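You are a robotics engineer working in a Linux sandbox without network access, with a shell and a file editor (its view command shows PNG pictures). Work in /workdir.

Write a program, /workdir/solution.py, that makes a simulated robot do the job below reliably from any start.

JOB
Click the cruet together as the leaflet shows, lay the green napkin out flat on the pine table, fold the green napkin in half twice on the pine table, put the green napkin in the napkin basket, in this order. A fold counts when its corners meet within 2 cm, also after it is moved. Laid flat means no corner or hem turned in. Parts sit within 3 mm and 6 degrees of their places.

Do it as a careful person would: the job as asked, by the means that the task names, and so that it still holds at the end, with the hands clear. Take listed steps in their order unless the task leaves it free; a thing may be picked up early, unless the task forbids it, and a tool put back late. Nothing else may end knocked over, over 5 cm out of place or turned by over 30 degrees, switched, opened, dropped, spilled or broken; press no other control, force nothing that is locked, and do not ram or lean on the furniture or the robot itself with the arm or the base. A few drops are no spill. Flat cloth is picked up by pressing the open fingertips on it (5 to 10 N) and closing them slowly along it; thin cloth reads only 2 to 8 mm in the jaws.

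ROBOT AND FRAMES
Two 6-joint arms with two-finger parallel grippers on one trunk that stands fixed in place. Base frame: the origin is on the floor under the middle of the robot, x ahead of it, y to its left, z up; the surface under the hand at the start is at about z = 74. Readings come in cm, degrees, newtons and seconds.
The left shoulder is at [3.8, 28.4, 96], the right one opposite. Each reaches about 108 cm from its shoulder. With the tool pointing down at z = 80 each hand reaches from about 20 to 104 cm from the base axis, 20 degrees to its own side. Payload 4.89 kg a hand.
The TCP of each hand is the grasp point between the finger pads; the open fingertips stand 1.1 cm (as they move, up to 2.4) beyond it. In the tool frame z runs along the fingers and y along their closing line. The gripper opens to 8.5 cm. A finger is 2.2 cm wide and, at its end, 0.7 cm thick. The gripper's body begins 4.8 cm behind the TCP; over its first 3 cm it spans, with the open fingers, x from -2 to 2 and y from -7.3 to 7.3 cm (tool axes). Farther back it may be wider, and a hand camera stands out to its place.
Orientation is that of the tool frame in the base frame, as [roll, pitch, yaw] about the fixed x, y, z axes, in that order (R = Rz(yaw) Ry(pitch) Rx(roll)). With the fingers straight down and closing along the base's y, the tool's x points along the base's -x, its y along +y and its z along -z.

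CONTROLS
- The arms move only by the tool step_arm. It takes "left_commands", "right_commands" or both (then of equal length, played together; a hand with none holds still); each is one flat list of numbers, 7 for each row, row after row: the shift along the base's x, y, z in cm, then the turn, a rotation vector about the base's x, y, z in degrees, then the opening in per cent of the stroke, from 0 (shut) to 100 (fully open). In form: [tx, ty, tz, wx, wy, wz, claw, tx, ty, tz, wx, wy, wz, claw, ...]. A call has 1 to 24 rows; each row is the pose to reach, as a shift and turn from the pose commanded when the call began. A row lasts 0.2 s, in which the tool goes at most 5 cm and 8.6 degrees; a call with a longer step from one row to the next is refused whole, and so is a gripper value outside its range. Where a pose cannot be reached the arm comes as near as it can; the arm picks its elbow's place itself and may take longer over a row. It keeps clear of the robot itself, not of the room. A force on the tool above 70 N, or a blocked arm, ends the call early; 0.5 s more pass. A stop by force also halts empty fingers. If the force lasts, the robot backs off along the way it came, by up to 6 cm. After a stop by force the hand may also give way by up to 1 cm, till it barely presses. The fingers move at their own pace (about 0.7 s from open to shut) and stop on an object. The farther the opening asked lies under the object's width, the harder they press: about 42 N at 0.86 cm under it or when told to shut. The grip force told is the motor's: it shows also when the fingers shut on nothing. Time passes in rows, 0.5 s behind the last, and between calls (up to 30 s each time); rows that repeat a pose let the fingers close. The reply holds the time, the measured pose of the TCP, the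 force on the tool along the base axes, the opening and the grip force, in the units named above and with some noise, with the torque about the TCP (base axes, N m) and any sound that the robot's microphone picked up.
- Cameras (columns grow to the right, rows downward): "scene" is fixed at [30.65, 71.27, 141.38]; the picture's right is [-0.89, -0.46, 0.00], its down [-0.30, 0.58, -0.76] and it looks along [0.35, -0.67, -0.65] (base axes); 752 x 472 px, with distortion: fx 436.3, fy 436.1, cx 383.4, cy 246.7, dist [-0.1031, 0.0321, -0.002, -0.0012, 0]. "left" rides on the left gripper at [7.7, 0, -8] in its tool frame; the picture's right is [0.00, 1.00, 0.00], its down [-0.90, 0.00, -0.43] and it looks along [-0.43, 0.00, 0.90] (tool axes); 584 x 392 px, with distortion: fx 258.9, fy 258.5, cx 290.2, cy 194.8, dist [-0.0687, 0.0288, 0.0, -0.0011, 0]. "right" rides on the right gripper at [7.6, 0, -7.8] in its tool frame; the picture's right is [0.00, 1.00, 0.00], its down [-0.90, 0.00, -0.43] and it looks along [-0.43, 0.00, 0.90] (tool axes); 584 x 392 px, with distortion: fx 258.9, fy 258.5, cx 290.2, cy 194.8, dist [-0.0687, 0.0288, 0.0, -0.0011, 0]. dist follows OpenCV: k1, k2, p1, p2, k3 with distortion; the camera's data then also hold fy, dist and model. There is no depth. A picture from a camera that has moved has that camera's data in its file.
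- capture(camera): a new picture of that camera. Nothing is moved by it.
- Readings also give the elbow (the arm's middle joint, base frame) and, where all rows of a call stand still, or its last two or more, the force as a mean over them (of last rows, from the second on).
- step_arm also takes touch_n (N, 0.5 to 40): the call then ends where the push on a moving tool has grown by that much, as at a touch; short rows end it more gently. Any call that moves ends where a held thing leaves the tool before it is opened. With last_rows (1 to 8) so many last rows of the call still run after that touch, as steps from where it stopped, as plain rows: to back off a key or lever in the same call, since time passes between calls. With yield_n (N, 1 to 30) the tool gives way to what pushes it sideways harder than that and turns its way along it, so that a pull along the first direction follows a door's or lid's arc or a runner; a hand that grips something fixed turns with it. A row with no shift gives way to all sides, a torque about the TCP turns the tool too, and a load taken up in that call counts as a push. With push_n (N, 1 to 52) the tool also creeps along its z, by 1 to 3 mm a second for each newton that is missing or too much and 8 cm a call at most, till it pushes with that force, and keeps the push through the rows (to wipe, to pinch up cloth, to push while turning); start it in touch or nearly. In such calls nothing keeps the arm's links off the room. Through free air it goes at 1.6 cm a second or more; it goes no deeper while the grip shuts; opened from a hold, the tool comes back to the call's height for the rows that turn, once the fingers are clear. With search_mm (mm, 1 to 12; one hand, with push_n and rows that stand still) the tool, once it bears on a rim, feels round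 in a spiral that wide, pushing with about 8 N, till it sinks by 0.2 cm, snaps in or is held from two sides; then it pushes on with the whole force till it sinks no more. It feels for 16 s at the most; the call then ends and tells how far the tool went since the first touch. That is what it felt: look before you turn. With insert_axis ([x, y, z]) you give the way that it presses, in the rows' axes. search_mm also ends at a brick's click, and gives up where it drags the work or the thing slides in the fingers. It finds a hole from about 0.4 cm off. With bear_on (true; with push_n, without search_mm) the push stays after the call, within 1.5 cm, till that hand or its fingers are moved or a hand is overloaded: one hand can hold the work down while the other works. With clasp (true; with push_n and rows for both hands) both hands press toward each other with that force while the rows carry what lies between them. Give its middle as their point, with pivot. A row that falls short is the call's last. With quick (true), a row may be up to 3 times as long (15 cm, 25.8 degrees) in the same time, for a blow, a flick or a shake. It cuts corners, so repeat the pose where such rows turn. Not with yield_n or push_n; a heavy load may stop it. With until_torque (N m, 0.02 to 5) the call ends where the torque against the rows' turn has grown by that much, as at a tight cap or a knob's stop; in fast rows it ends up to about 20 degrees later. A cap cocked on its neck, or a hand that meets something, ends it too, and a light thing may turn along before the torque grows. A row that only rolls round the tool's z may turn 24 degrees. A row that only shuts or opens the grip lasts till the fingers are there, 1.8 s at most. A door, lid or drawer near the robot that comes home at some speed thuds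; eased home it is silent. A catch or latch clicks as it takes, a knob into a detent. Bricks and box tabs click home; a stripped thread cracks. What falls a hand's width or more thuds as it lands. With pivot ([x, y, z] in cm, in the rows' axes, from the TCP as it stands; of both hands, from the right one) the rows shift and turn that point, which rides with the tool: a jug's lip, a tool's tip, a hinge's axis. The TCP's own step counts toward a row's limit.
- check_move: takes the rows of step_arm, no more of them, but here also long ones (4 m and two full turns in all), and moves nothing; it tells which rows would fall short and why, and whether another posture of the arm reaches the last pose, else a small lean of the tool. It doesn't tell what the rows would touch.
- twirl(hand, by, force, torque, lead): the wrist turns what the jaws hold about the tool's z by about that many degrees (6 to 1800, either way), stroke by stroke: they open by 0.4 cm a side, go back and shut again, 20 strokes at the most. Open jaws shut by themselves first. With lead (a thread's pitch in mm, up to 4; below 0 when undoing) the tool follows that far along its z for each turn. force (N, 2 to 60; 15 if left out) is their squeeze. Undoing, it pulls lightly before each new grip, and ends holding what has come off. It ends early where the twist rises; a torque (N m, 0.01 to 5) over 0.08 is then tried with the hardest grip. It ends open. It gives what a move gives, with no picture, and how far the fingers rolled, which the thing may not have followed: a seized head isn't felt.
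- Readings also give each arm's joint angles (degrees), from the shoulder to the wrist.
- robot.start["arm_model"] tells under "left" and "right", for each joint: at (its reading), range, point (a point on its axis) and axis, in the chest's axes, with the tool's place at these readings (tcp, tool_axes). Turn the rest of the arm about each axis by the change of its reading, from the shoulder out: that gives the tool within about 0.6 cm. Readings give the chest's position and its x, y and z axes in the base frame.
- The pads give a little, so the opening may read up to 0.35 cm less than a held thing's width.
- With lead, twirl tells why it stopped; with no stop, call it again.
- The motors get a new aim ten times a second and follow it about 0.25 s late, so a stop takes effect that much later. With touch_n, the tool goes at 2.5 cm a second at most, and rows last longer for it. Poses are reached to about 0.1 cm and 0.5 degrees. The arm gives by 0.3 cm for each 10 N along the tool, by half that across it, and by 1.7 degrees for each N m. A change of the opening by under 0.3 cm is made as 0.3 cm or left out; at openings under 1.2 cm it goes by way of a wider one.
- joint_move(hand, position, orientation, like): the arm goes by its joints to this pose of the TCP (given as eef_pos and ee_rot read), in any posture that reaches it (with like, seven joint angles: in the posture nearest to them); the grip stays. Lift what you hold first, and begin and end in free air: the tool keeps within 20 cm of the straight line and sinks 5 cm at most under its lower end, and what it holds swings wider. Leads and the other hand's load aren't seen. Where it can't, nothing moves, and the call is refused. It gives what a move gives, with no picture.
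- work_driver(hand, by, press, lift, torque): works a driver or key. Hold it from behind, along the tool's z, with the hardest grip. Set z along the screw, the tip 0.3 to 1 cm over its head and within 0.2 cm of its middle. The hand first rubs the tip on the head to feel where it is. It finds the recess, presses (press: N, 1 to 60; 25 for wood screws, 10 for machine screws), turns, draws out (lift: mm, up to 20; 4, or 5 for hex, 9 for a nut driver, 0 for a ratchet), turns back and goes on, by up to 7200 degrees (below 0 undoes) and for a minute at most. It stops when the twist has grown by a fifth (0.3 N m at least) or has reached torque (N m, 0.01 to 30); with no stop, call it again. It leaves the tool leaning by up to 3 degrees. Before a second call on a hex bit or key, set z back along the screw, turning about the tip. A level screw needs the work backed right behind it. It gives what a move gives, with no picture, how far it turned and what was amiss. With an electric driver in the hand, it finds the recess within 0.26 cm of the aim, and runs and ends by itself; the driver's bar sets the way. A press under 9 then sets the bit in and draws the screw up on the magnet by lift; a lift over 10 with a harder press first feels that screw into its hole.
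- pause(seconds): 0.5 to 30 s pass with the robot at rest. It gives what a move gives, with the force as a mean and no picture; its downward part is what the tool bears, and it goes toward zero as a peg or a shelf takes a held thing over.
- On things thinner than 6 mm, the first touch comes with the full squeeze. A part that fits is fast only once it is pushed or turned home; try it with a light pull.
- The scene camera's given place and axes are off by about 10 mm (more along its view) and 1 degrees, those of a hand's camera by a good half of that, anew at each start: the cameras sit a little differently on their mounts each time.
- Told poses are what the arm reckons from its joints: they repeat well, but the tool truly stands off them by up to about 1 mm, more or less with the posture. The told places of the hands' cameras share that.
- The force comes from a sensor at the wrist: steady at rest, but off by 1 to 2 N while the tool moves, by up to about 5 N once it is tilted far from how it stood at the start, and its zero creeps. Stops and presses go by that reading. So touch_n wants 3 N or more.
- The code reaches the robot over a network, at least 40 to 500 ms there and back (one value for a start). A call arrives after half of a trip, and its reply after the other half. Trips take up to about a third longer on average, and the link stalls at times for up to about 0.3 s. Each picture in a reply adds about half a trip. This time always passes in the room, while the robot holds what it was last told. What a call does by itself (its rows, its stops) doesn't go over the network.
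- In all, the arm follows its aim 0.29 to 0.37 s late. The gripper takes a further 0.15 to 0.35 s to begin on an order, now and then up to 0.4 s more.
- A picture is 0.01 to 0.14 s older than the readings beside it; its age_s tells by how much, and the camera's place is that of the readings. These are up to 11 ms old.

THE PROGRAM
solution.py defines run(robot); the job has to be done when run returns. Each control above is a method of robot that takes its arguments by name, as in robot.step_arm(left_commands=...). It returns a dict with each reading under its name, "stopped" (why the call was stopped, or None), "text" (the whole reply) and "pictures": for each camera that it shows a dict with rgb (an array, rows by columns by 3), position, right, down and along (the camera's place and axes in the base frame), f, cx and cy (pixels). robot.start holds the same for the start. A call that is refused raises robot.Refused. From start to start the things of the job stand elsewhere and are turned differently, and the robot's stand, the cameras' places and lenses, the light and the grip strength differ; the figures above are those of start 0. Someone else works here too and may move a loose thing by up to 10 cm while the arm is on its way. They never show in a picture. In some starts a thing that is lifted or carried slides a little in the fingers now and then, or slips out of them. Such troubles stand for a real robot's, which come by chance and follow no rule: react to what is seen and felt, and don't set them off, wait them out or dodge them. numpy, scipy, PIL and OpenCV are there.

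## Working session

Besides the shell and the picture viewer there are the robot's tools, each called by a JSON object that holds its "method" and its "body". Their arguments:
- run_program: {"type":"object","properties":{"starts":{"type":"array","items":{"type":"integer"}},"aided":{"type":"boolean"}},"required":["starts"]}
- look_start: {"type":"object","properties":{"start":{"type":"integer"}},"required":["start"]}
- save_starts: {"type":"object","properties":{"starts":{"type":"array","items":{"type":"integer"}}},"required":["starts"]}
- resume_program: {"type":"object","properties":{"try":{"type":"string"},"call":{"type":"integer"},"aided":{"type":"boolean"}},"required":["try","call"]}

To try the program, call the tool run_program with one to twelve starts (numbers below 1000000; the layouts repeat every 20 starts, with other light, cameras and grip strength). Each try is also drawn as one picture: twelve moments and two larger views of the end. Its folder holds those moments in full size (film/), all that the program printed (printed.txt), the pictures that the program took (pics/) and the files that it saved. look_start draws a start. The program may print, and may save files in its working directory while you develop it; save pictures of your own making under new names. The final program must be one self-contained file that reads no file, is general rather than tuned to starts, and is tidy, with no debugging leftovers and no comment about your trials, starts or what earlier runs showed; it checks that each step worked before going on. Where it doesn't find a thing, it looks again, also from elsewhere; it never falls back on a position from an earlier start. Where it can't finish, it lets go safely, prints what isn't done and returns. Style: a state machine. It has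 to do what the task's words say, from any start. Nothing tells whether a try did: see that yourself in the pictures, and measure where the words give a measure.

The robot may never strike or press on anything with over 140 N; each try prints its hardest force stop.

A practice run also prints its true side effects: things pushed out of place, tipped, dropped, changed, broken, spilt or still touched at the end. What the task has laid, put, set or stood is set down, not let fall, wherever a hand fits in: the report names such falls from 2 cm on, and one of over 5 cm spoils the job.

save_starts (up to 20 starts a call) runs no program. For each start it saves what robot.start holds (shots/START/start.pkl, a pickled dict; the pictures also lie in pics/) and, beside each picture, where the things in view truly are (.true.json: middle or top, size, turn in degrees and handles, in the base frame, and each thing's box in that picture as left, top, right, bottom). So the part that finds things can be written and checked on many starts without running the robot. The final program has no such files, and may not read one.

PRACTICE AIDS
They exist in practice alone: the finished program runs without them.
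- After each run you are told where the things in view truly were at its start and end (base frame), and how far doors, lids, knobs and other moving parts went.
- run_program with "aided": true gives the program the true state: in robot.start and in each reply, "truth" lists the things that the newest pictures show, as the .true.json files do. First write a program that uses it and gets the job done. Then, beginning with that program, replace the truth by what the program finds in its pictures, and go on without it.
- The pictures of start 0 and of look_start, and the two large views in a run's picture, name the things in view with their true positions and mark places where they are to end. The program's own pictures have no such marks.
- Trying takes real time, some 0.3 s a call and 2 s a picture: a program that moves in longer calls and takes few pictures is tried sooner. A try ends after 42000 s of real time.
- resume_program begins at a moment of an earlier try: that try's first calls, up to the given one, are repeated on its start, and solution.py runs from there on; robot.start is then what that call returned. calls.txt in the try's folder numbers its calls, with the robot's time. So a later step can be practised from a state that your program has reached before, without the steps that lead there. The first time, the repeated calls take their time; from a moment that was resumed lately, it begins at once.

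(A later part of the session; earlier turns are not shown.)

```bash
cd /workdir && cat src/60_cloth.py src/70_napkin.py
```

```text
# ---------------------------------------------------------------- hands on cloth

# still: the way from the point to the finger that stays where it is while the other one closes, or zero.
Pinch = namedtuple('Pinch', 'point yaw span still', defaults=(4.5, np.zeros(2)))


def tips_offset(rot, opening):
    """From the TCP to the middle of the fingertips, at the height of their lowest edge."""
    return tip(opening) * rot[:, 2] - 1.1 * abs(rot[2, 0]) * UP


def reaching(hand, point, yaw, lean=(0.0, 0.0), opening=None, level=False):
    """The pose with the fingertips at a point, leaning away from the shoulder as far as the arm needs.
    With level, it leans only so that both fingertips stay equally high."""
    outward = unit(point[:2] - [6.0, 42.0 * SIDE[hand]])
    if level:
        lean, outward = heading(yaw) * (heading(yaw) @ lean), heading(yaw) * np.sign(heading(yaw) @ outward)
    for extra in range(0, 41, 2):
        rot = down(yaw, lean=lean + extra * outward)
        pose = Pose(point - tips_offset(rot, opening or 0.0), rot, opening)
        if reach_margin(hand, pose.pos, rot) > 1.5:
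            break
    return pose


def lean_apart(hand, line):
    """Hands that stand one behind the other lean to their own sides, so that the arms can pass."""
    return np.array([0, -12 * SIDE[hand] * np.clip((abs(unit(line)[0]) - 0.8) / 0.15, 0, 1)])


def pinch_poses(pinches, height):
    line = sum(SIDE[h] * p.point for h, p in pinches.items()) * (len(pinches) == 2)
    return {h: reaching(h, at(p.point, height), p.yaw, lean_apart(h, line), p.span, level=True)
            for h, p in pinches.items()}


class Hands:
    """Pinches cloth with one hand or both, and carries it by the line between them."""

    def __init__(self, rig):
        self.rig = rig
        self.pinches = {}

    def holding(self):
        return [h for h in HANDS if 0.025 < self.rig.width(h) < 1.6 and self.rig.grip(h) > 10]

    def tips(self, hand):
        pos, rot, opening = self.rig.aim[hand]
        return pos + tips_offset(rot, opening)

    def come_over(self, pinches, floor):
        """Bring the fingertips over their points, the hands closing in from both sides."""
        rig, middle = self.rig, np.mean([p.point for p in pinches.values()], 0)
        rig.park(*(h for h in HANDS if h not in pinches))
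        apart = {h: p._replace(point=p.point + 7 * unit(p.point - middle)) for h, p in pinches.items()}
        return (rig.travel(pinch_poses(apart, floor + 12), above=floor + 14, hold=0)
                or rig.move({h: [pose] for h, pose in pinch_poses(pinches, floor + 5).items()}, speed=14, hold=1))

    def take(self, pinches, force=7, floor=TABLE):
        """Press the open fingertips on the cloth and close them along it. Returns whether all hands hold it."""
        rig, self.pinches = self.rig, pinches
        todo = [] if self.come_over(pinches, floor) else list(pinches)
        for _ in range(3):
            if not todo:
                break
            poses = pinch_poses(self.pinches, floor + 0.8)
            rig.move({h: [poses[h]] for h in todo}, speed=2.5, touch_n=8)
            if max(self.tips(h)[2] for h in todo) > floor + 2.2:
                break
            rig.move({h: [Pose()] for h in todo}, hold=2, push_n=force)
            rig.move({h: [Pose(rig.aim[h].pos + at(p.still * (p.span - 0.55) / 2, 0), None, 0.55)]
                      for h, p in self.pinches.items() if h in todo}, jaw_speed=3.0, push_n=force)
            rig.move({h: [Pose(opening=0.0)] for h in todo}, hold=1)
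            rig.move({h: [Pose(rig.pos(h) + 0.8 * UP)] for h in todo}, speed=5, hold=2)
            log('PINCH', {h: rig.width(h) for h in todo})  # DEV
            todo = [h for h in todo if h not in self.holding()]
            if not todo:
                self.find_line()
                return True
            self.pinches = {h: p._replace(span=min(p.span + 0.5 * (h in todo), 8.0)) for h, p in self.pinches.items()}
            rig.move({h: [pose] for h, pose in pinch_poses(self.pinches, floor + 3).items() if h in todo}, speed=6, hold=2)
        self.let_go(list(pinches))
        return False

    def find_line(self):
        self.hands = self.holding()
        ends = np.array([self.tips(h) for h in self.hands])
        line = (ends[0] - ends[-1])[:2]
        self.centre, self.height, self.half = ends.mean(0)[:2], ends[0, 2] - TABLE, norm(line) / 2
        self.angle = wrap(bearing(line) - 90) + 90 if self.half else yaw_of(self.rig.aim[self.hands[0]].rot)
        self.turns = {h: wrap(yaw_of(self.rig.aim[h].rot) - self.angle + 90) - 90 for h in self.hands}

    def lead(self, stations, lean=(0.0, 0.0), **options):
        """Move the held line through stations: its middle, its height over the table and its bearing.
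        Returns whether it got there with the cloth still in all hands."""
        paths = {h: [] for h in self.hands}
        for centre, height, angle in stations:
            count = 1 + int(abs(angle - self.angle) / 15)
            for share in np.arange(1, count + 1) / count:
                middle, level, turn = (old + share * (np.asarray(new) - old) for old, new in
                                       ((self.centre, centre), (self.height, height), (self.angle, angle)))
                arm = self.half * heading(turn)
                for h in self.hands:
                    paths[h].append(reaching(h, at(middle + SIDE[h] * arm, TABLE + level), turn + self.turns[h],
                                             lean + lean_apart(h, arm)))
            self.centre, self.height, self.angle = np.asarray(centre, float), height, angle
        reason = self.rig.move(paths, **options)
        return self.holding() == self.hands and (not reason or 'touch_n' in options)

    def stretch(self, length):
        """Turn the fingers to close along the held line, and draw it just taut."""
        rig, here = self.rig, [(self.centre, self.height, self.angle)]
        self.turns = dict.fromkeys(HANDS, -90.0)
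        if not self.lead(here, hold=2):
            return False
        self.half = max(length / 2, self.half)
        held = self.lead(here, speed=1.5, touch_n=2.5)
        pull = (rig.force('right') - rig.force('left'))[:2] @ heading(self.angle) / 2
        self.half = norm(self.tips('left') - self.tips('right')) / 2 - 0.1 - 0.05 * max(pull, 0)
        log('STRETCH', 2 * self.half, pull)  # DEV
        return held

    def unpinch(self):
        """Set the fingertips down and open them outward along the line, which draws the pinched ridges flat."""
        rig = self.rig
        rig.move({h: [reaching(h, at(self.tips(h), TABLE + 0.5), yaw_of(rig.aim[h].rot), level=True)]
                  for h in self.hands}, speed=6)
        rig.move({h: [Pose()] for h in self.hands}, hold=1, push_n=4)
        spans = {h: self.pinches[h].span + 1.0 for h in self.hands}
        rig.move({h: [Pose(rig.aim[h].pos + at(SIDE[h] * heading(self.angle) * span / 2, 0), None, span)]
                  for h, span in spans.items()}, jaw_speed=3.0, hold=2, push_n=4)
        self.rise(self.hands)

    def let_go(self, hands, opening=2.0, onward=(0.0, 0.0)):
        self.rig.move({h: [Pose(opening=max(opening, self.rig.aim[h].opening))] for h in hands}, hold=2)
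        self.rise(hands, onward)

    def rise(self, hands, onward=(0.0, 0.0)):
        rig = self.rig
        rig.move({h: [Pose(rig.pos(h) + at(onward, 1.0)), within_reach(h, rig.aim[h]._replace(pos=rig.pos(h) + at(onward, 8)))]
                  for h in hands}, speed=10)


# ---------------------------------------------------------------- spreading and folding the napkin

AHEAD = np.array([1.0, 0.0])
LEFT = np.array([0.0, 1.0])


class Napkin:
    """Works on the napkin in the lane between the basket and the tray."""

    def __init__(self, rig, edge, basket, tray):
        self.rig, self.hands = rig, Hands(rig)
        self.edge, self.basket, self.tray = edge, basket, tray
        self.chance = np.random.default_rng(0)

    def lane(self, depth):
        """The middle of the lane, so far from the table's edge."""
        left = min(post[0][1] for post in self.basket.posts())
        right = max(post[0][1] for post in self.tray.posts())
        return np.array([self.edge + depth, max((left + right) / 2, left - 22)])

    def room(self, pose, opening):
        return clearance(pose.pos, yaw_of(pose.rot), opening, self.basket.posts() + self.tray.posts())

    def see(self, target=None, z=TABLE + 0.2):
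        """Look at the napkin with both hands, from further places where a part of it is hidden."""
        rig, views = self.rig, []
        target = self.lane(23) if target is None else target
        for shift, spread, distance in ((0, 12, 42), (-6, 20, 46), (6, 8, 46)):
            rig.travel({h: within_reach(h, camera_pose(at(target + [shift, spread * SIDE[h]], TABLE), distance, 0, 10))
                        ._replace(opening=WIDE) for h in HANDS})
            views += [rig.look(h) for h in HANDS]
            sheet = Sheet(target, 50, 0.4)
            patch = sheet.xy[green_patch(views, sheet)]
            if len(patch):
                self.outline = Outline(views, patch.mean(0), z)
                if self.outline.whole:
                    self.basket, self.tray = (find_box(views, box, self.edge, box.centre, 12) or box
                                              for box in (self.basket, self.tray))
                    report(self)  # DEV
                    return self.outline
        raise Trouble('the napkin is not to be found')

    def in_lane(self):
        points = self.outline.points
        return self.basket.gap(points).min() > -0.5 and self.tray.gap(points).min() > -0.5

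    # -- laying flat

    def hem_grips(self):
        """Pinches at both ends of the longest stretch of hem in view, at true corners if there are any."""
        outline = self.outline
        count, step = len(outline.points), outline.STEP
        corner = outline.cornerness()
        ends = sorted({*np.flatnonzero(corner), *range(0, count, 6)})
        hem, bends = (np.cumsum(np.tile(values, 2)) for values in (outline.hemlike * step, corner))
        luck = self.chance.uniform(0, 2, count)
        choices = []
        for i, j in product(ends, ends):
            last = i + (j - i) % count
            chord, arc = norm(outline.points[i] - outline.points[j]), (last - i) * step
            if chord > 17 and arc < 36:
                score = 0.5 * (hem[last] - hem[i]) + 0.5 * chord - 1.5 * max(arc - SIZE, 0) + luck[i] + luck[j]
                score -= max(arc - 24, 0) * (1 - min(corner[i], corner[j]))
                choices.append((score + 8 * (corner[i] + corner[j]) - 12 * (bends[last - 14] - bends[i + 14]), i, j))
        for score, i, j in sorted(choices, reverse=True)[:150]:
            pinches = self.share_out(outline.grip_at(i, 1), outline.grip_at(j, -1))
            if pinches:
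                log('GRIPS', score, corner[i], corner[j], [(p.point - self.lane(0)).round(1).tolist() + [round(p.yaw)] for p in pinches.values()])  # DEV
                return pinches
        return None

    def share_out(self, *grips):
        """Give two grips (place and way along the hem) to the hands that reach them best, or return None."""
        best, least = None, np.inf
        for pair in permutations(grips):
            line = pair[0][0] - pair[1][0]
            turn = wrap(bearing(line) - 90)
            twists = [wrap(bearing(-SIDE[h] * way) - bearing(line)) for h, (_, way) in zip(HANDS, pair)]
            if abs(turn) > 105 or norm(line) < 13.4 or max(np.abs(twists)) > 70:
                continue
            pinches = {h: Pinch(np.maximum(point, [self.edge + 1.4 + 2 * abs(way[0]), -np.inf]), turn + twist,
                                still=way * (norm(line) > 18))
                       for h, (point, way), twist in zip(HANDS, pair, twists)}
            poses = pinch_poses(pinches, TABLE)
            lean = max(np.degrees(np.arccos(-pose.rot[2, 2].clip(-1, 1))) for pose in poses.values())
            if hand_gap(*poses.values()) > 0.3 and min(self.room(pose, pose.opening) for pose in poses.values()) > 0.3 \
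                    and lean < 32 and lean + 0.2 * abs(turn) < least:
                best, least = pinches, lean + 0.2 * abs(turn)
        return best

    def lay_out(self, pinches):
        """Hang the napkin from its hem and draw it over the table's edge, which smooths it."""
        hands = self.hands
        if not hands.take(pinches):
            return
        rise = [(hands.centre, 4, hands.angle), ((hands.centre + self.lane(12)) / 2, 24, hands.angle), (self.lane(8), 32, 90)]
        if hands.lead(rise, speed=18) and hands.stretch(SIZE - 3) and hands.lead(
                [(self.lane(-2.5), 31, 90), (self.lane(-2.5), 2.5, 90)], speed=20) and hands.lead(
                [(self.lane(3), 1.5, 90), (self.lane(35), 1, 90)], speed=12):
            hands.unpinch()
        else:
            self.trail()

    def trail(self):
        """Lay down in the lane whatever the hands still hold."""
        rig, hands = self.rig, self.hands
        held = hands.holding()
        log('TRAIL', held)  # DEV
        free = [h for h in hands.hands if h not in held]
        if free:
            rig.move({h: [Pose(rig.pos(h) + [0, 5 * SIDE[h], 5], None, 3.0)] for h in free})
            rig.park(*free)
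        if held:
            hands.find_line()
            angle = 90 if hands.half else hands.angle
            hands.lead([(hands.centre, max(hands.height, 30), hands.angle), (self.lane(3), 32, angle)], speed=18)
            if hands.holding():
                hands.lead([(self.lane(3), 24, angle), (self.lane(28), 3, angle), (self.lane(34), 1, angle)], speed=14)
            hands.let_go(held, 3.0)

    def shake_out(self):
        """Lift the napkin by its top layer so that its folds fall open, and lay it in the lane."""
        outline = self.outline
        places = outline.sheet.xy[::6, ::6][outline.depth[::6, ::6] > min(3, 0.7 * outline.depth.max())]
        places = places[(np.abs(self.basket.gap(places)) > 5) & (np.abs(self.tray.gap(places)) > 3.5)
                        & (places[:, 0] > self.edge + 2)]
        if not len(places):
            raise Trouble('the napkin lies where no hand can pinch it')
        point = places[self.chance.integers(len(places))]
        floor = TABLE + 0.5 * (self.basket.gap(point) < 0 or self.tray.gap(point) < 0)
        if self.hands.take({self.nearer_hand(point): Pinch(point, 0.0)}, 6, floor):
            self.trail()

    def nearer_hand(self, point):
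        return 'left' if point[1] > 0 else 'right'

    def smooth(self, corners):
        """Sweep a fingertip outward just over both hems of these corners, to lay down what stands up there."""
        square = self.outline.fit(SIZE, SIZE)
        for k in corners:
            ways = [unit(square[k] - square[other]) for other in (k - 1, (k + 1) % 4)]
            hand, yaw = self.nearer_hand(square[k]), yaw_closing(sum(ways))
            if self.hands.come_over({hand: Pinch(square[k] - 9 * ways[0], yaw, 0.0)}, TABLE):
                continue
            path = [reaching(hand, at(square[k] + length * along - 1.3 * beside, TABLE + height), yaw, level=True)
                    for along, beside in (ways, ways[::-1]) for length, height in ((-10, 3.5), (-10, 0.5), (1.5, 0.5), (1.5, 3.5))]
            if min(self.room(pose, 0.0) for pose in path) > 0.3:
                self.rig.move({hand: path}, speed=8)
            self.hands.rise([hand])

    # -- folding

    def fold_once(self):
        """Lift the napkin by its middle line and lay the hanging halves down together."""
        hands, corners = self.hands, self.outline.corners(SIZE, SIZE)[0]
        middles = sorted((self.outline.nearest((corners[k] + corners[k - 1]) / 2) for k in range(4)), key=lambda p: -p[1])
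        ends = middles[0], middles[-1]
        line = unit(ends[0] - ends[1])
        pinches = {h: Pinch(end - 1.6 * SIDE[h] * line, bearing(line) - 90 - 90 * SIDE[h]) for h, end in zip(HANDS, ends)}
        if not hands.take(pinches):
            return
        if hands.lead([(hands.centre, 15, hands.angle), (self.lane(2), 15, 90)], speed=12, hold=1) and hands.lead(
                [(self.lane(20), 1.5, 90), (self.lane(26), 1, 90)], speed=10):
            hands.let_go(HANDS, onward=VAR['on1'] * AHEAD)
        else:
            self.trail()

    def fold_again(self):
        """Gather both layers across the middle of the strip, lift it there and lay it down toward the basket."""
        hands, strip = self.hands, self.outline.fit(SIZE, SIZE / 2)
        middle = strip.mean(0)
        if not hands.take({'right': Pinch(middle, yaw_closing(strip[1] - strip[0]), VAR['span'])}, VAR['force']):
            return
        if VAR['shallow']:  # DEV
            self.rig.go('right', opening=1.5, hold=2); self.rig.shift('right', 1.2 * UP, speed=4); self.rig.go('right', opening=0.55, hold=2); self.rig.go('right', opening=0.0, hold=2); log('REGRIP', self.rig.width('right')); hands.find_line()  # DEV
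        report(self, 'gathered')  # DEV
        start = self.lane(18) - 15 * LEFT
        if hands.lead([(hands.centre, 14, hands.angle), (start, 14, 0)], speed=10, hold=1) and report(self, 'hanging') and hands.lead(
                [(start + 18 * LEFT, 2, 0), (start + 25 * LEFT, VAR['height'], 0)], -VAR['lean'] * LEFT, speed=10):
            hands.let_go(['right'], 2.5, VAR['on2'] * LEFT)
        else:
            self.trail()

    def stow(self):
        """Take the folded napkin at its crease and draw it over the rim into the basket."""
        hands, square = self.hands, self.outline.fit(SIZE / 2, SIZE / 2)
        crease = max(((square[k] + square[k - 1]) / 2 for k in range(4)), key=lambda point: point[1])
        out = unit(crease - square.mean(0))
        crease = self.outline.nearest(crease)
        outer, span, still = VAR['stow']
        if not hands.take({'left': Pinch(crease + (outer - span / 2) * out, bearing(out) - 90, span, still * out)}, VAR['force']):
            return
        report(self, 'gathered')  # DEV
        yaw = wrap(self.basket.yaw, 90)
        way, centre = heading(yaw + 90), self.basket.centre
        if hands.lead([(hands.centre - 5 * way, 8, hands.angle), (centre - 17 * way, 16, yaw)], speed=10, hold=1) and report(self, 'hanging') and hands.lead(
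                [(centre - 9 * way, 7, yaw), (centre + 1 * way, 4.5, yaw), (centre + 5 * way, 1.7, yaw)], speed=8):
            hands.let_go(['left'], 2.0, 1.5 * way)
        else:
            self.trail()


def report(n, tag=None):  # DEV
    if tag and TRUTH: n.rig.note(n.rig.robot.capture(camera='scene')); log('   pic', n.rig.robot._n, 'scene')  # DEV
    t = TRUTH.get('green napkin')  # DEV
    if t:  # DEV
        c = np.array(t['own_corners']); d = sorted(round(norm(p - q), 1) for p, q in combinations(c, 2))  # DEV
        log('NAP', tag or 'seen', (c - at(n.lane(0), TABLE)).round(1), 'top', round(t.get('top_z', 0) - 74, 1), 'open', t.get('lies_open'), 'd', d, 'lane', n.lane(0))  # DEV
    return True  # DEV
VAR = dict(on1=0, span=7.5, force=8, shallow=0, height=1, lean=0, on2=3, stow=(1, 5.5, -1))  # DEV
```

```bash
cd /workdir && cat src/00_head.py src/10_rig.py src/90_main.py
```

```text
"""Click the cruet together, lay the napkin flat, fold it twice and put it in the basket.

Lengths are in cm, angles in degrees and forces in N, all in the robot's base frame.
"""
from collections import Counter, namedtuple
from itertools import combinations, permutations, product

import cv2
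import numpy as np
from scipy import ndimage
from scipy.optimize import least_squares
from scipy.spatial import cKDTree
from scipy.spatial.transform import Rotation

LOG = open('log.txt', 'w')  # DEV
def log(*a): print(*[np.round(x, 2).tolist() if isinstance(x, (np.ndarray, float)) else x for x in a], file=LOG, flush=True)  # DEV
TRUTH = {}  # DEV

TABLE = 74.0
HANDS = ('left', 'right')
SIDE = {'left': 1, 'right': -1}
WIDE = 8.5
UP = np.array([0.0, 0.0, 1.0])


class Trouble(Exception):
    """A step cannot be finished."""


def unit(v):
    v = np.asarray(v, float)
    return v / max(np.linalg.norm(v), 1e-9)


def norm(v):
    return float(np.linalg.norm(v))


def heading(degrees):
    return np.array([np.cos(np.radians(degrees)), np.sin(np.radians(degrees))])


def bearing(v):
    return float(np.degrees(np.arctan2(v[1], v[0])))


def across(v):
    """The plane vector v, turned a quarter to the left."""
    return np.array([-v[1], v[0]])


def at(xy, z):
    return np.array([xy[0], xy[1], z], float)


def wrap(degrees, period=360):
    return (degrees + period / 2) % period - period / 2


# ---------------------------------------------------------------- arms

Pose = namedtuple('Pose', 'pos rot opening', defaults=(None, None, None))


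def down(yaw=0.0, pitch=0.0, lean=(0.0, 0.0)):
    """Fingers down. At yaw 0 they close along y with the camera toward the robot. A positive
    pitch swings them toward the camera's side; lean swings them toward the base's x and y."""
    turn = Rotation.from_rotvec([lean[1], -lean[0], 0], degrees=True)
    return (turn * Rotation.from_euler('yz', [pitch, yaw], degrees=True)).as_matrix() @ np.diag([-1.0, 1, -1])


def yaw_of(rot):
    return wrap(bearing(rot[:2, 1]) - 90)


def yaw_closing(direction, near=0.0):
    """The yaw nearest to `near` at which the fingers close along the direction."""
    return near + wrap(bearing(direction) - 90 - near, 180)


def tip(opening):
    """How far the fingertips stand beyond the TCP; they swing on an arc as they close."""
    return float(np.sqrt(5.715 ** 2 - (opening / 2 - 0.6) ** 2) - 3.3)


def reach_margin(hand, pos, rot):
    """How much the arm has to spare before it is stretched out."""
    wrist = pos - 24.2 * rot[:, 2] - [6.0, 42.0 * SIDE[hand], 96.0]
    radial = np.sqrt(max(wrist[0] ** 2 + wrist[1] ** 2 - 12.7 ** 2, 1.0))
    outward = heading(bearing(wrist) + SIDE[hand] * np.degrees(np.arctan2(12.7, radial)))
    link = unit([-rot[2, 2], rot[:2, 2] @ outward])
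    return 81.6 - norm(np.array([radial, wrist[2]]) - 10.0 * link)


def within_reach(hand, pose):
    """The pose, drawn toward the shoulder as far as the arm needs."""
    pos = np.array(pose.pos, float)
    while reach_margin(hand, pos, pose.rot) < 1.5:
        pos += unit([6.0, 42.0 * SIDE[hand], 96.0] - pos) * [1, 1, 0]
    return pose._replace(pos=pos)


def clearance(pos, yaw, opening, posts):
    """The least gap between a hand that points down and upright posts, given as (place, radius, top)."""
    half = opening / 2
    blocks = ((-1.1, 1.1, half + 0.8, -tip(opening)), (-1.4, 1.4, half + 2.2, 0.3),
              (-2.0, 2.0, max(half + 3.2, 6.3), 3.8), (-4.5, 4.5, 4.5, 6.5), (2.0, 10.5, 3.5, 5.0))
    if not posts:
        return np.inf
    places, radius, top = (np.array(column, float) for column in zip(*posts))
    x, y = ((places - pos[:2]) @ down(yaw)[:2, :2]).T
    return min(np.maximum(np.hypot(np.clip(x, back, front) - x, np.maximum(np.abs(y) - side, 0)) - radius,
                          pos[2] + low - top).min() for back, front, side, low in blocks)


def hand_gap(left, right):
    """The least gap between the two hands at these poses; each hand is taken as a cluster of balls."""
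    clusters = []
    for pos, rot, opening in (left, right):
        half = opening / 2
        jaw = np.array([(0, half + 0.4, 1.0, 1.2), (0, half + 1.2, -1.5, 1.5),
                        (0, max(4.4, half + 1.2), -4.5, 2.0), (0, max(4.4, half + 1.2), -7.5, 2.0)])
        body = [(0, 0, -9, 4.2), (0, 0, -14, 4.4), (0, 0, -19, 4.5), (0, 0, -24, 5.5), (8.3, 0, -9.3, 2.8), (5, 0, -11, 2)]
        balls = np.vstack([jaw, jaw * [1, -1, 1, 1], body])
        clusters.append((pos + balls[:, :3] @ rot.T, balls[:, 3]))
    (a, radii_a), (b, radii_b) = clusters
    return float((np.linalg.norm(a[:, None] - b, axis=-1) - radii_a[:, None] - radii_b).min())


class Rig:
    """Both arms, moved along absolute poses."""

    ROW = 0.2
    TRAVEL = TABLE + 18
    GIVE = 0.02

    def __init__(self, robot):
        self.robot = robot
        self.reply = robot.start
        if 'left_eef_pos' not in self.reply: self.reply = robot.pause(seconds=0.5)  # DEV
        self.aim = {h: Pose(*self.measured(h), 0.0 if self.grip(h) > 5 else self.width(h)) for h in HANDS}
        self.unsure = set()
        self.heard = ''
        self.mount = {h: np.zeros(6) for h in HANDS}
        self.wood = {h: np.zeros(3) for h in HANDS}
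        self.note(robot.start)  # DEV

    def note(self, o):  # DEV
        t = o.get('truth') or []  # DEV
        TRUTH.update({x['name']: x for x in (t['things'] if isinstance(t, dict) else t)})  # DEV

    def measured(self, hand):
        rot = Rotation.from_euler('xyz', self.reply[hand + '_ee_rot'], degrees=True).as_matrix()
        return np.array(self.reply[hand + '_eef_pos']), rot

    def pos(self, hand):
        return self.measured(hand)[0]

    def force(self, hand):
        return np.array(self.reply[hand + '_ft_force'])

    def width(self, hand):
        return self.reply[hand + '_gripper_width']

    def grip(self, hand):
        return self.reply[hand + '_grasp_force']

    def move(self, paths, speed=20.0, hold=0, jaw_speed=None, **options):
        """Lead the hands together through their lists of poses; a field left out stays as it is.
        Returns None, or why the move ended early."""
        rows = self._rows(paths, speed, jaw_speed)
        rows = rows or [{h: self.aim[h] for h in paths}]
        rows += [rows[-1]] * hold
        self.heard = ''
        gaps = [hand_gap(*(row.get(h, self.aim[h]) for h in HANDS)) for row in [self.aim] + rows]
        if min(gaps) < min(0, gaps[0] - 0.1):
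            log('TOO CLOSE', min(gaps), [p.pos for p in rows[-1].values()])  # DEV
            return 'the hands would meet'
        for first in range(0, len(rows), 24):
            reason = self._play(rows[first:first + 24], options)
            if reason:
                return reason
        return None

    def go(self, hand, pos=None, rot=None, opening=None, **options):
        return self.move({hand: [Pose(pos, rot, opening)]}, **options)

    def shift(self, hands, step, opening=None, **options):
        hands = [hands] if isinstance(hands, str) else hands
        return self.move({h: [Pose(self.aim[h].pos + step, None, opening)] for h in hands}, **options)

    def go_exactly(self, hand, pos, rot=None, opening=None, speed=15.0):
        """Move through free air and take out what error is left."""
        reason = self.go(hand, pos, rot, opening, speed=speed, hold=2)
        if not reason and norm(self.pos(hand) - pos) > 0.025:
            self.aim[hand] = self.aim[hand]._replace(pos=self.pos(hand))
            reason = self.go(hand, pos, hold=1)
        return reason

    def travel(self, goals, above=TRAVEL, **options):
        """Bring hands to their poses by way of a safe height, turning the wrist through its middle."""
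        paths = {}
        for hand, goal in goals.items():
            now = self.aim[hand]
            rot = now.rot if goal.rot is None else goal.rot
            far = norm((goal.pos - now.pos)[:2]) > 2 or Rotation.from_matrix(rot @ now.rot.T).magnitude() > 0.1
            first, last = (at(pos, max(pos[2], above * far)) for pos in (now.pos, goal.pos))
            half = Rotation.from_matrix([now.rot, rot]).mean().as_matrix()
            if abs(yaw_of(rot) - yaw_of(now.rot)) > 150:
                half = down((yaw_of(rot) + yaw_of(now.rot)) / 2)
            way = Pose(first, now.rot), Pose((first + last) / 2, half, goal.opening), Pose(last, rot)
            paths[hand] = [within_reach(hand, pose) if far else pose for pose in way] + [Pose(goal.pos)]
        return self.move(paths, speed=24.0, **{'hold': 1, **options})

    def park(self, *hands):
        goals = {h: Pose(np.array([48.0, 52.0 * SIDE[h], 106.0]), down(), WIDE) for h in hands}
        goals = {h: goal for h, goal in goals.items() if norm(goal.pos - self.aim[h].pos) > 1}
        if goals:
            self.travel(goals, hold=0)

    def view(self, hand, target, distance, yaw=0.0, pitch=25.5):
        """A picture of the target with the hand open and empty."""
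        pose = within_reach(hand, camera_pose(target, distance, yaw, pitch))
        self.travel({hand: pose._replace(opening=WIDE)})
        return self.look(hand)

    def look(self, camera):
        reply = self.robot.capture(camera=camera)
        self.note(reply)  # DEV
        log('   pic', self.robot._n, camera)  # DEV
        return View(reply['pictures'][camera], self.mount[camera], self.wood[camera], self.width(camera),
                    holding=self.grip(camera) > 3)

    def _rows(self, paths, speed, jaw_speed):
        rows, last = [], {h: self.aim[h] for h in paths}
        for poses in zip(*paths.values()):
            goal = {h: Pose(*(old if new is None else new for old, new in zip(last[h], pose)))
                    for h, pose in zip(paths, poses)}
            step = {h: np.asarray(goal[h].pos, float) - last[h].pos for h in paths}
            turn = {h: Rotation.from_matrix(goal[h].rot @ last[h].rot.T).as_rotvec(degrees=True) for h in paths}
            jaws = {h: goal[h].opening - last[h].opening for h in paths}
            count = max(max(norm(step[h]) / (speed * self.ROW), norm(turn[h]) / 8.0,
                            abs(jaws[h]) / (jaw_speed * self.ROW) if jaw_speed else 0.0) for h in paths)
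            count = int(np.ceil(max(count, max(abs(change) for change in jaws.values()) > 0) - 1e-6))
            for share in np.arange(1, count + 1) / count:
                rows.append({h: Pose(last[h].pos + share * step[h],
                                     Rotation.from_rotvec(share * turn[h], degrees=True).as_matrix() @ last[h].rot,
                                     last[h].opening + jaws[h] * (share if jaw_speed else 1.0)) for h in paths})
            last = goal
        return rows

    def _play(self, rows, options):
        commands = {}
        for hand in rows[0]:
            flat, base = [], self.aim[hand]
            for pos, rot, opening in (row[hand] for row in rows):
                turn = Rotation.from_matrix(rot @ base.rot.T).as_rotvec(degrees=True)
                flat += [*(pos - base.pos), *turn, np.clip(100 * opening / WIDE, 0, 100)]
            commands[hand + '_commands'] = [float(x) for x in flat]
        self.reply = self.robot.step_arm(**commands, **options)
        reason = self.reply['stopped']
        self.heard += ' '.join(line for line in self.reply['text'].split('\n') if line.startswith('heard'))
        for hand, goal in rows[-1].items():
            pos, rot = self.measured(hand)
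            force = self.force(hand)
            loaded = norm(force) > 3
            yielded = pos - self.GIVE * force * loaded
            turned = np.degrees(Rotation.from_matrix(rot @ goal.rot.T).magnitude()) > 3
            short = norm(yielded - goal.pos) > 1.2 or turned
            if self.reply['stopped'] or short or 'push_n' in options:
                goal = Pose(yielded, rot if turned else goal.rot, goal.opening)
                self.unsure.add(hand)
                if short and not reason and 'push_n' not in options:
                    reason = 'fell short'
            elif hand in self.unsure and not loaded:
                goal = goal._replace(pos=pos)
                self.unsure.discard(hand)
            self.aim[hand] = goal
        o = self.reply; extra = [l[:160] for l in o['text'].split('\n') if not l.startswith(('left', 'right', 'chest', 'time', 'stopped', 'stops so'))]  # DEV
        log(f"#{self.robot._n} t={o['time']}", *[f"{h[0]} {o[h+'_eef_pos']} F{o[h+'_ft_force']} w{o[h+'_gripper_width']} g{o[h+'_grasp_force']}" for h in rows[0]], ' '.join(options), (reason or '')[:75], extra or '')  # DEV
        return reason




# ---------------------------------------------------------------- the job

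class Job:
    """The state machine: each state does one step, checks it and returns the next state."""

    def __init__(self, robot):
        self.rig = Rig(robot)
        self.done = 0
        self.tries = Counter()

    def attempt(self, what, limit):
        self.tries[what] += 1
        if self.tries[what] > limit:
            raise Trouble(f'{what} failed {limit} times')

    def survey(self):
        self.attempt('finding the things', 4)
        rig, turn = self.rig, self.tries['finding the things'] - 1
        ahead, spread = ((60, 26), (68, 20), (54, 36), (72, 34))[turn]
        rig.travel({h: within_reach(h, camera_pose([ahead, spread * SIDE[h] - 12, TABLE], 46, 0, 25.5 - 5 * turn))
                    ._replace(opening=WIDE) for h in HANDS})
        self.views = {}
        for hand in HANDS:
            rig.wood[hand] = np.zeros(3)
            view = rig.look(hand)
            rig.wood[hand] = wood_tone(view)
            view.tone -= np.float32(rig.wood[hand])
            self.views[hand] = [view]
        sheet = Sheet((65, -10), 60, 0.4)
        patch = sheet.xy[green_patch([views[0] for views in self.views.values()], sheet)]
        if len(patch) * sheet.step ** 2 < 40:
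            return self.survey
        self.patch = patch
        return self.calibrate

    def calibrate(self):
        rig, target = self.rig, at(self.patch.mean(0), TABLE + 1)
        for hand, other in (HANDS, HANDS[::-1]):
            if rig.mount[hand].any():
                self.views[hand][0].remount(rig.mount[hand])
                continue
            rig.park(other)
            for yaw, pitch, distance, aside in ((0, 25, 30, 16), (60, 25, 28, -10), (60, -5, 28, 0),
                                                (0, 25, 28, -16), (-60, 25, 28, 10), (-60, -5, 28, 0)):
                self.views[hand].append(rig.view(hand, target + aside * down(yaw)[:, 1], distance, yaw, pitch))
            mount = find_mount(self.views[hand])
            if mount is None:
                return self.survey
            rig.mount[hand] = mount
        __import__('pickle').dump((rig.mount, rig.wood), open('cal.pkl', 'wb'))  # DEV
        return self.find_things

    def find_things(self):
        views = [views[0] for views in self.views.values()]
        self.edge = find_table_edge(views)
        if self.edge is None:
            return self.survey
        middle = (self.edge + 25, -10)
        self.basket, tray = (find_box(views, box, self.edge, middle, 55) for box in (BASKET, TRAY))
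        stand = find_disc(views, self.edge, middle, 55)
        if self.basket is None or tray is None or stand is None:
            return self.survey
        self.rig.park('left')
        self.cruet = Cruet(self.rig, self.edge, tray, stand)
        self.cruet.see_parts()
        return self.make_room

    def make_room(self):
        """The stand is set up beside the tray, so that the napkin can be spread without touching it."""
        if self.cruet.stand_is_aside():
            if SKIP: return self.begin_napkin  # DEV
            return self.fetch_part
        self.attempt('moving the stand', 6)
        self.cruet.carry_stand(self.patch)
        return self.make_room

    def fetch_part(self):
        cruet = self.cruet
        self.part = part = PARTS[len(cruet.seated)]
        self.attempt(f'seating the {part.name}', 6)
        if part not in cruet.places:
            cruet.see_parts(wide=self.tries[f'seating the {part.name}'] > 2)
        if part in cruet.places and cruet.pick(part):
            return self.seat_part
        cruet.places.pop(part, None)
        return self.fetch_part

    def seat_part(self):
        cruet, part = self.cruet, self.part
        if not cruet.bring(part):
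            cruet.let_go(part)
            return self.fetch_part
        self.snapped, place = cruet.seat(part)
        if part.snaps and not self.snapped:
            self.snapped = cruet.press(part, place)
        return self.check_part

    def check_part(self):
        cruet, part = self.cruet, self.part
        if not cruet.sits(part):
            return self.fetch_part
        if part.snaps and not self.snapped:
            self.attempt(f'pressing the {part.name} home', 2)
            self.snapped = cruet.press(part, cruet.sockets[part.socket])
            return self.check_part
        cruet.seated.append(part)
        if len(cruet.seated) < len(PARTS):
            return self.fetch_part
        return self.begin_napkin

    def begin_napkin(self):
        self.done = 1
        self.napkin = Napkin(self.rig, self.edge, self.basket, self.cruet.tray)
        self.areas, self.smoothed = [], 0
        self.napkin.see()
        return self.check_flat

    def check_flat(self):
        self.done, napkin = 1, self.napkin
        flaws = napkin.outline.flaws() if napkin.in_lane() else None
        if flaws is not None and SKIP and len(self.areas) >= 4: flaws = []  # DEV
        if flaws is None or (flaws and self.smoothed):
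            return self.lay_out
        if not flaws:
            self.done = 2
            return self.fold_once
        self.smoothed += 1
        napkin.smooth(flaws)
        napkin.see()
        return self.check_flat

    def lay_out(self):
        self.attempt('laying the napkin flat', 20)
        napkin = self.napkin
        self.areas.append(napkin.outline.area / SIZE ** 2)
        stuck = len(self.areas) > 2 and self.areas[-1] < min(0.65, max(self.areas[-3:-1]) + 0.03)
        pinches = napkin.hem_grips() if napkin.in_lane() and not stuck else None
        if pinches is None:
            return self.shake_out
        napkin.lay_out(pinches)
        self.smoothed = 0
        napkin.see()
        return self.check_flat

    def shake_out(self):
        self.attempt('shaking the napkin out', 8)
        self.done, self.areas = 1, []
        self.napkin.shake_out()
        self.napkin.see()
        return self.check_flat

    def fold_once(self):
        self.attempt('folding the napkin', 6)
        self.napkin.fold_once()
        if not self.napkin.see().is_folded(SIZE, SIZE / 2):
            return self.check_flat
        self.done = 3
        return self.fold_again

    def fold_again(self):
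        self.attempt('folding the napkin again', 8)
        self.napkin.fold_again()
        outline = self.napkin.see(z=TABLE + 0.5)
        if outline.is_folded(SIZE / 2, SIZE / 2) or (SKIP and outline.area < 330):
            self.done = 4
            return self.stow
        return self.fold_again if outline.is_folded(SIZE, SIZE / 2) else self.shake_out

    def stow(self):
        self.attempt('putting the napkin in the basket', 6)
        napkin = self.napkin
        napkin.stow()
        outline = napkin.see(napkin.basket.centre + [4, -4], TABLE + 1.0)
        if SKIP: outline.is_folded(SIZE / 2, SIZE / 2); return None  # DEV
        if not outline.is_folded(SIZE / 2, SIZE / 2):
            return self.shake_out
        if napkin.basket.gap(outline.points).max() > 0:
            return self.stow if napkin.in_lane() else self.shake_out
        self.done = 5
        return None


STEPS = ('click the cruet together', 'lay the napkin flat', 'fold it once', 'fold it again', 'put it in the basket')


SKIP = 0  # DEV
def run(robot):
    job = Job(robot)
    state = job.survey
    try:
        while state:
            log('STATE', state.__name__)  # DEV
            if SKIP and job.rig.reply['time'] > SKIP: break  # DEV
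            state = state()
    except (Trouble, robot.Refused) as trouble:
        print('Stopped:', trouble)
    job.rig.park(*HANDS)
    left = STEPS[job.done:]
    print('Not done: ' + '; '.join(left) if left else 'All done.')
```

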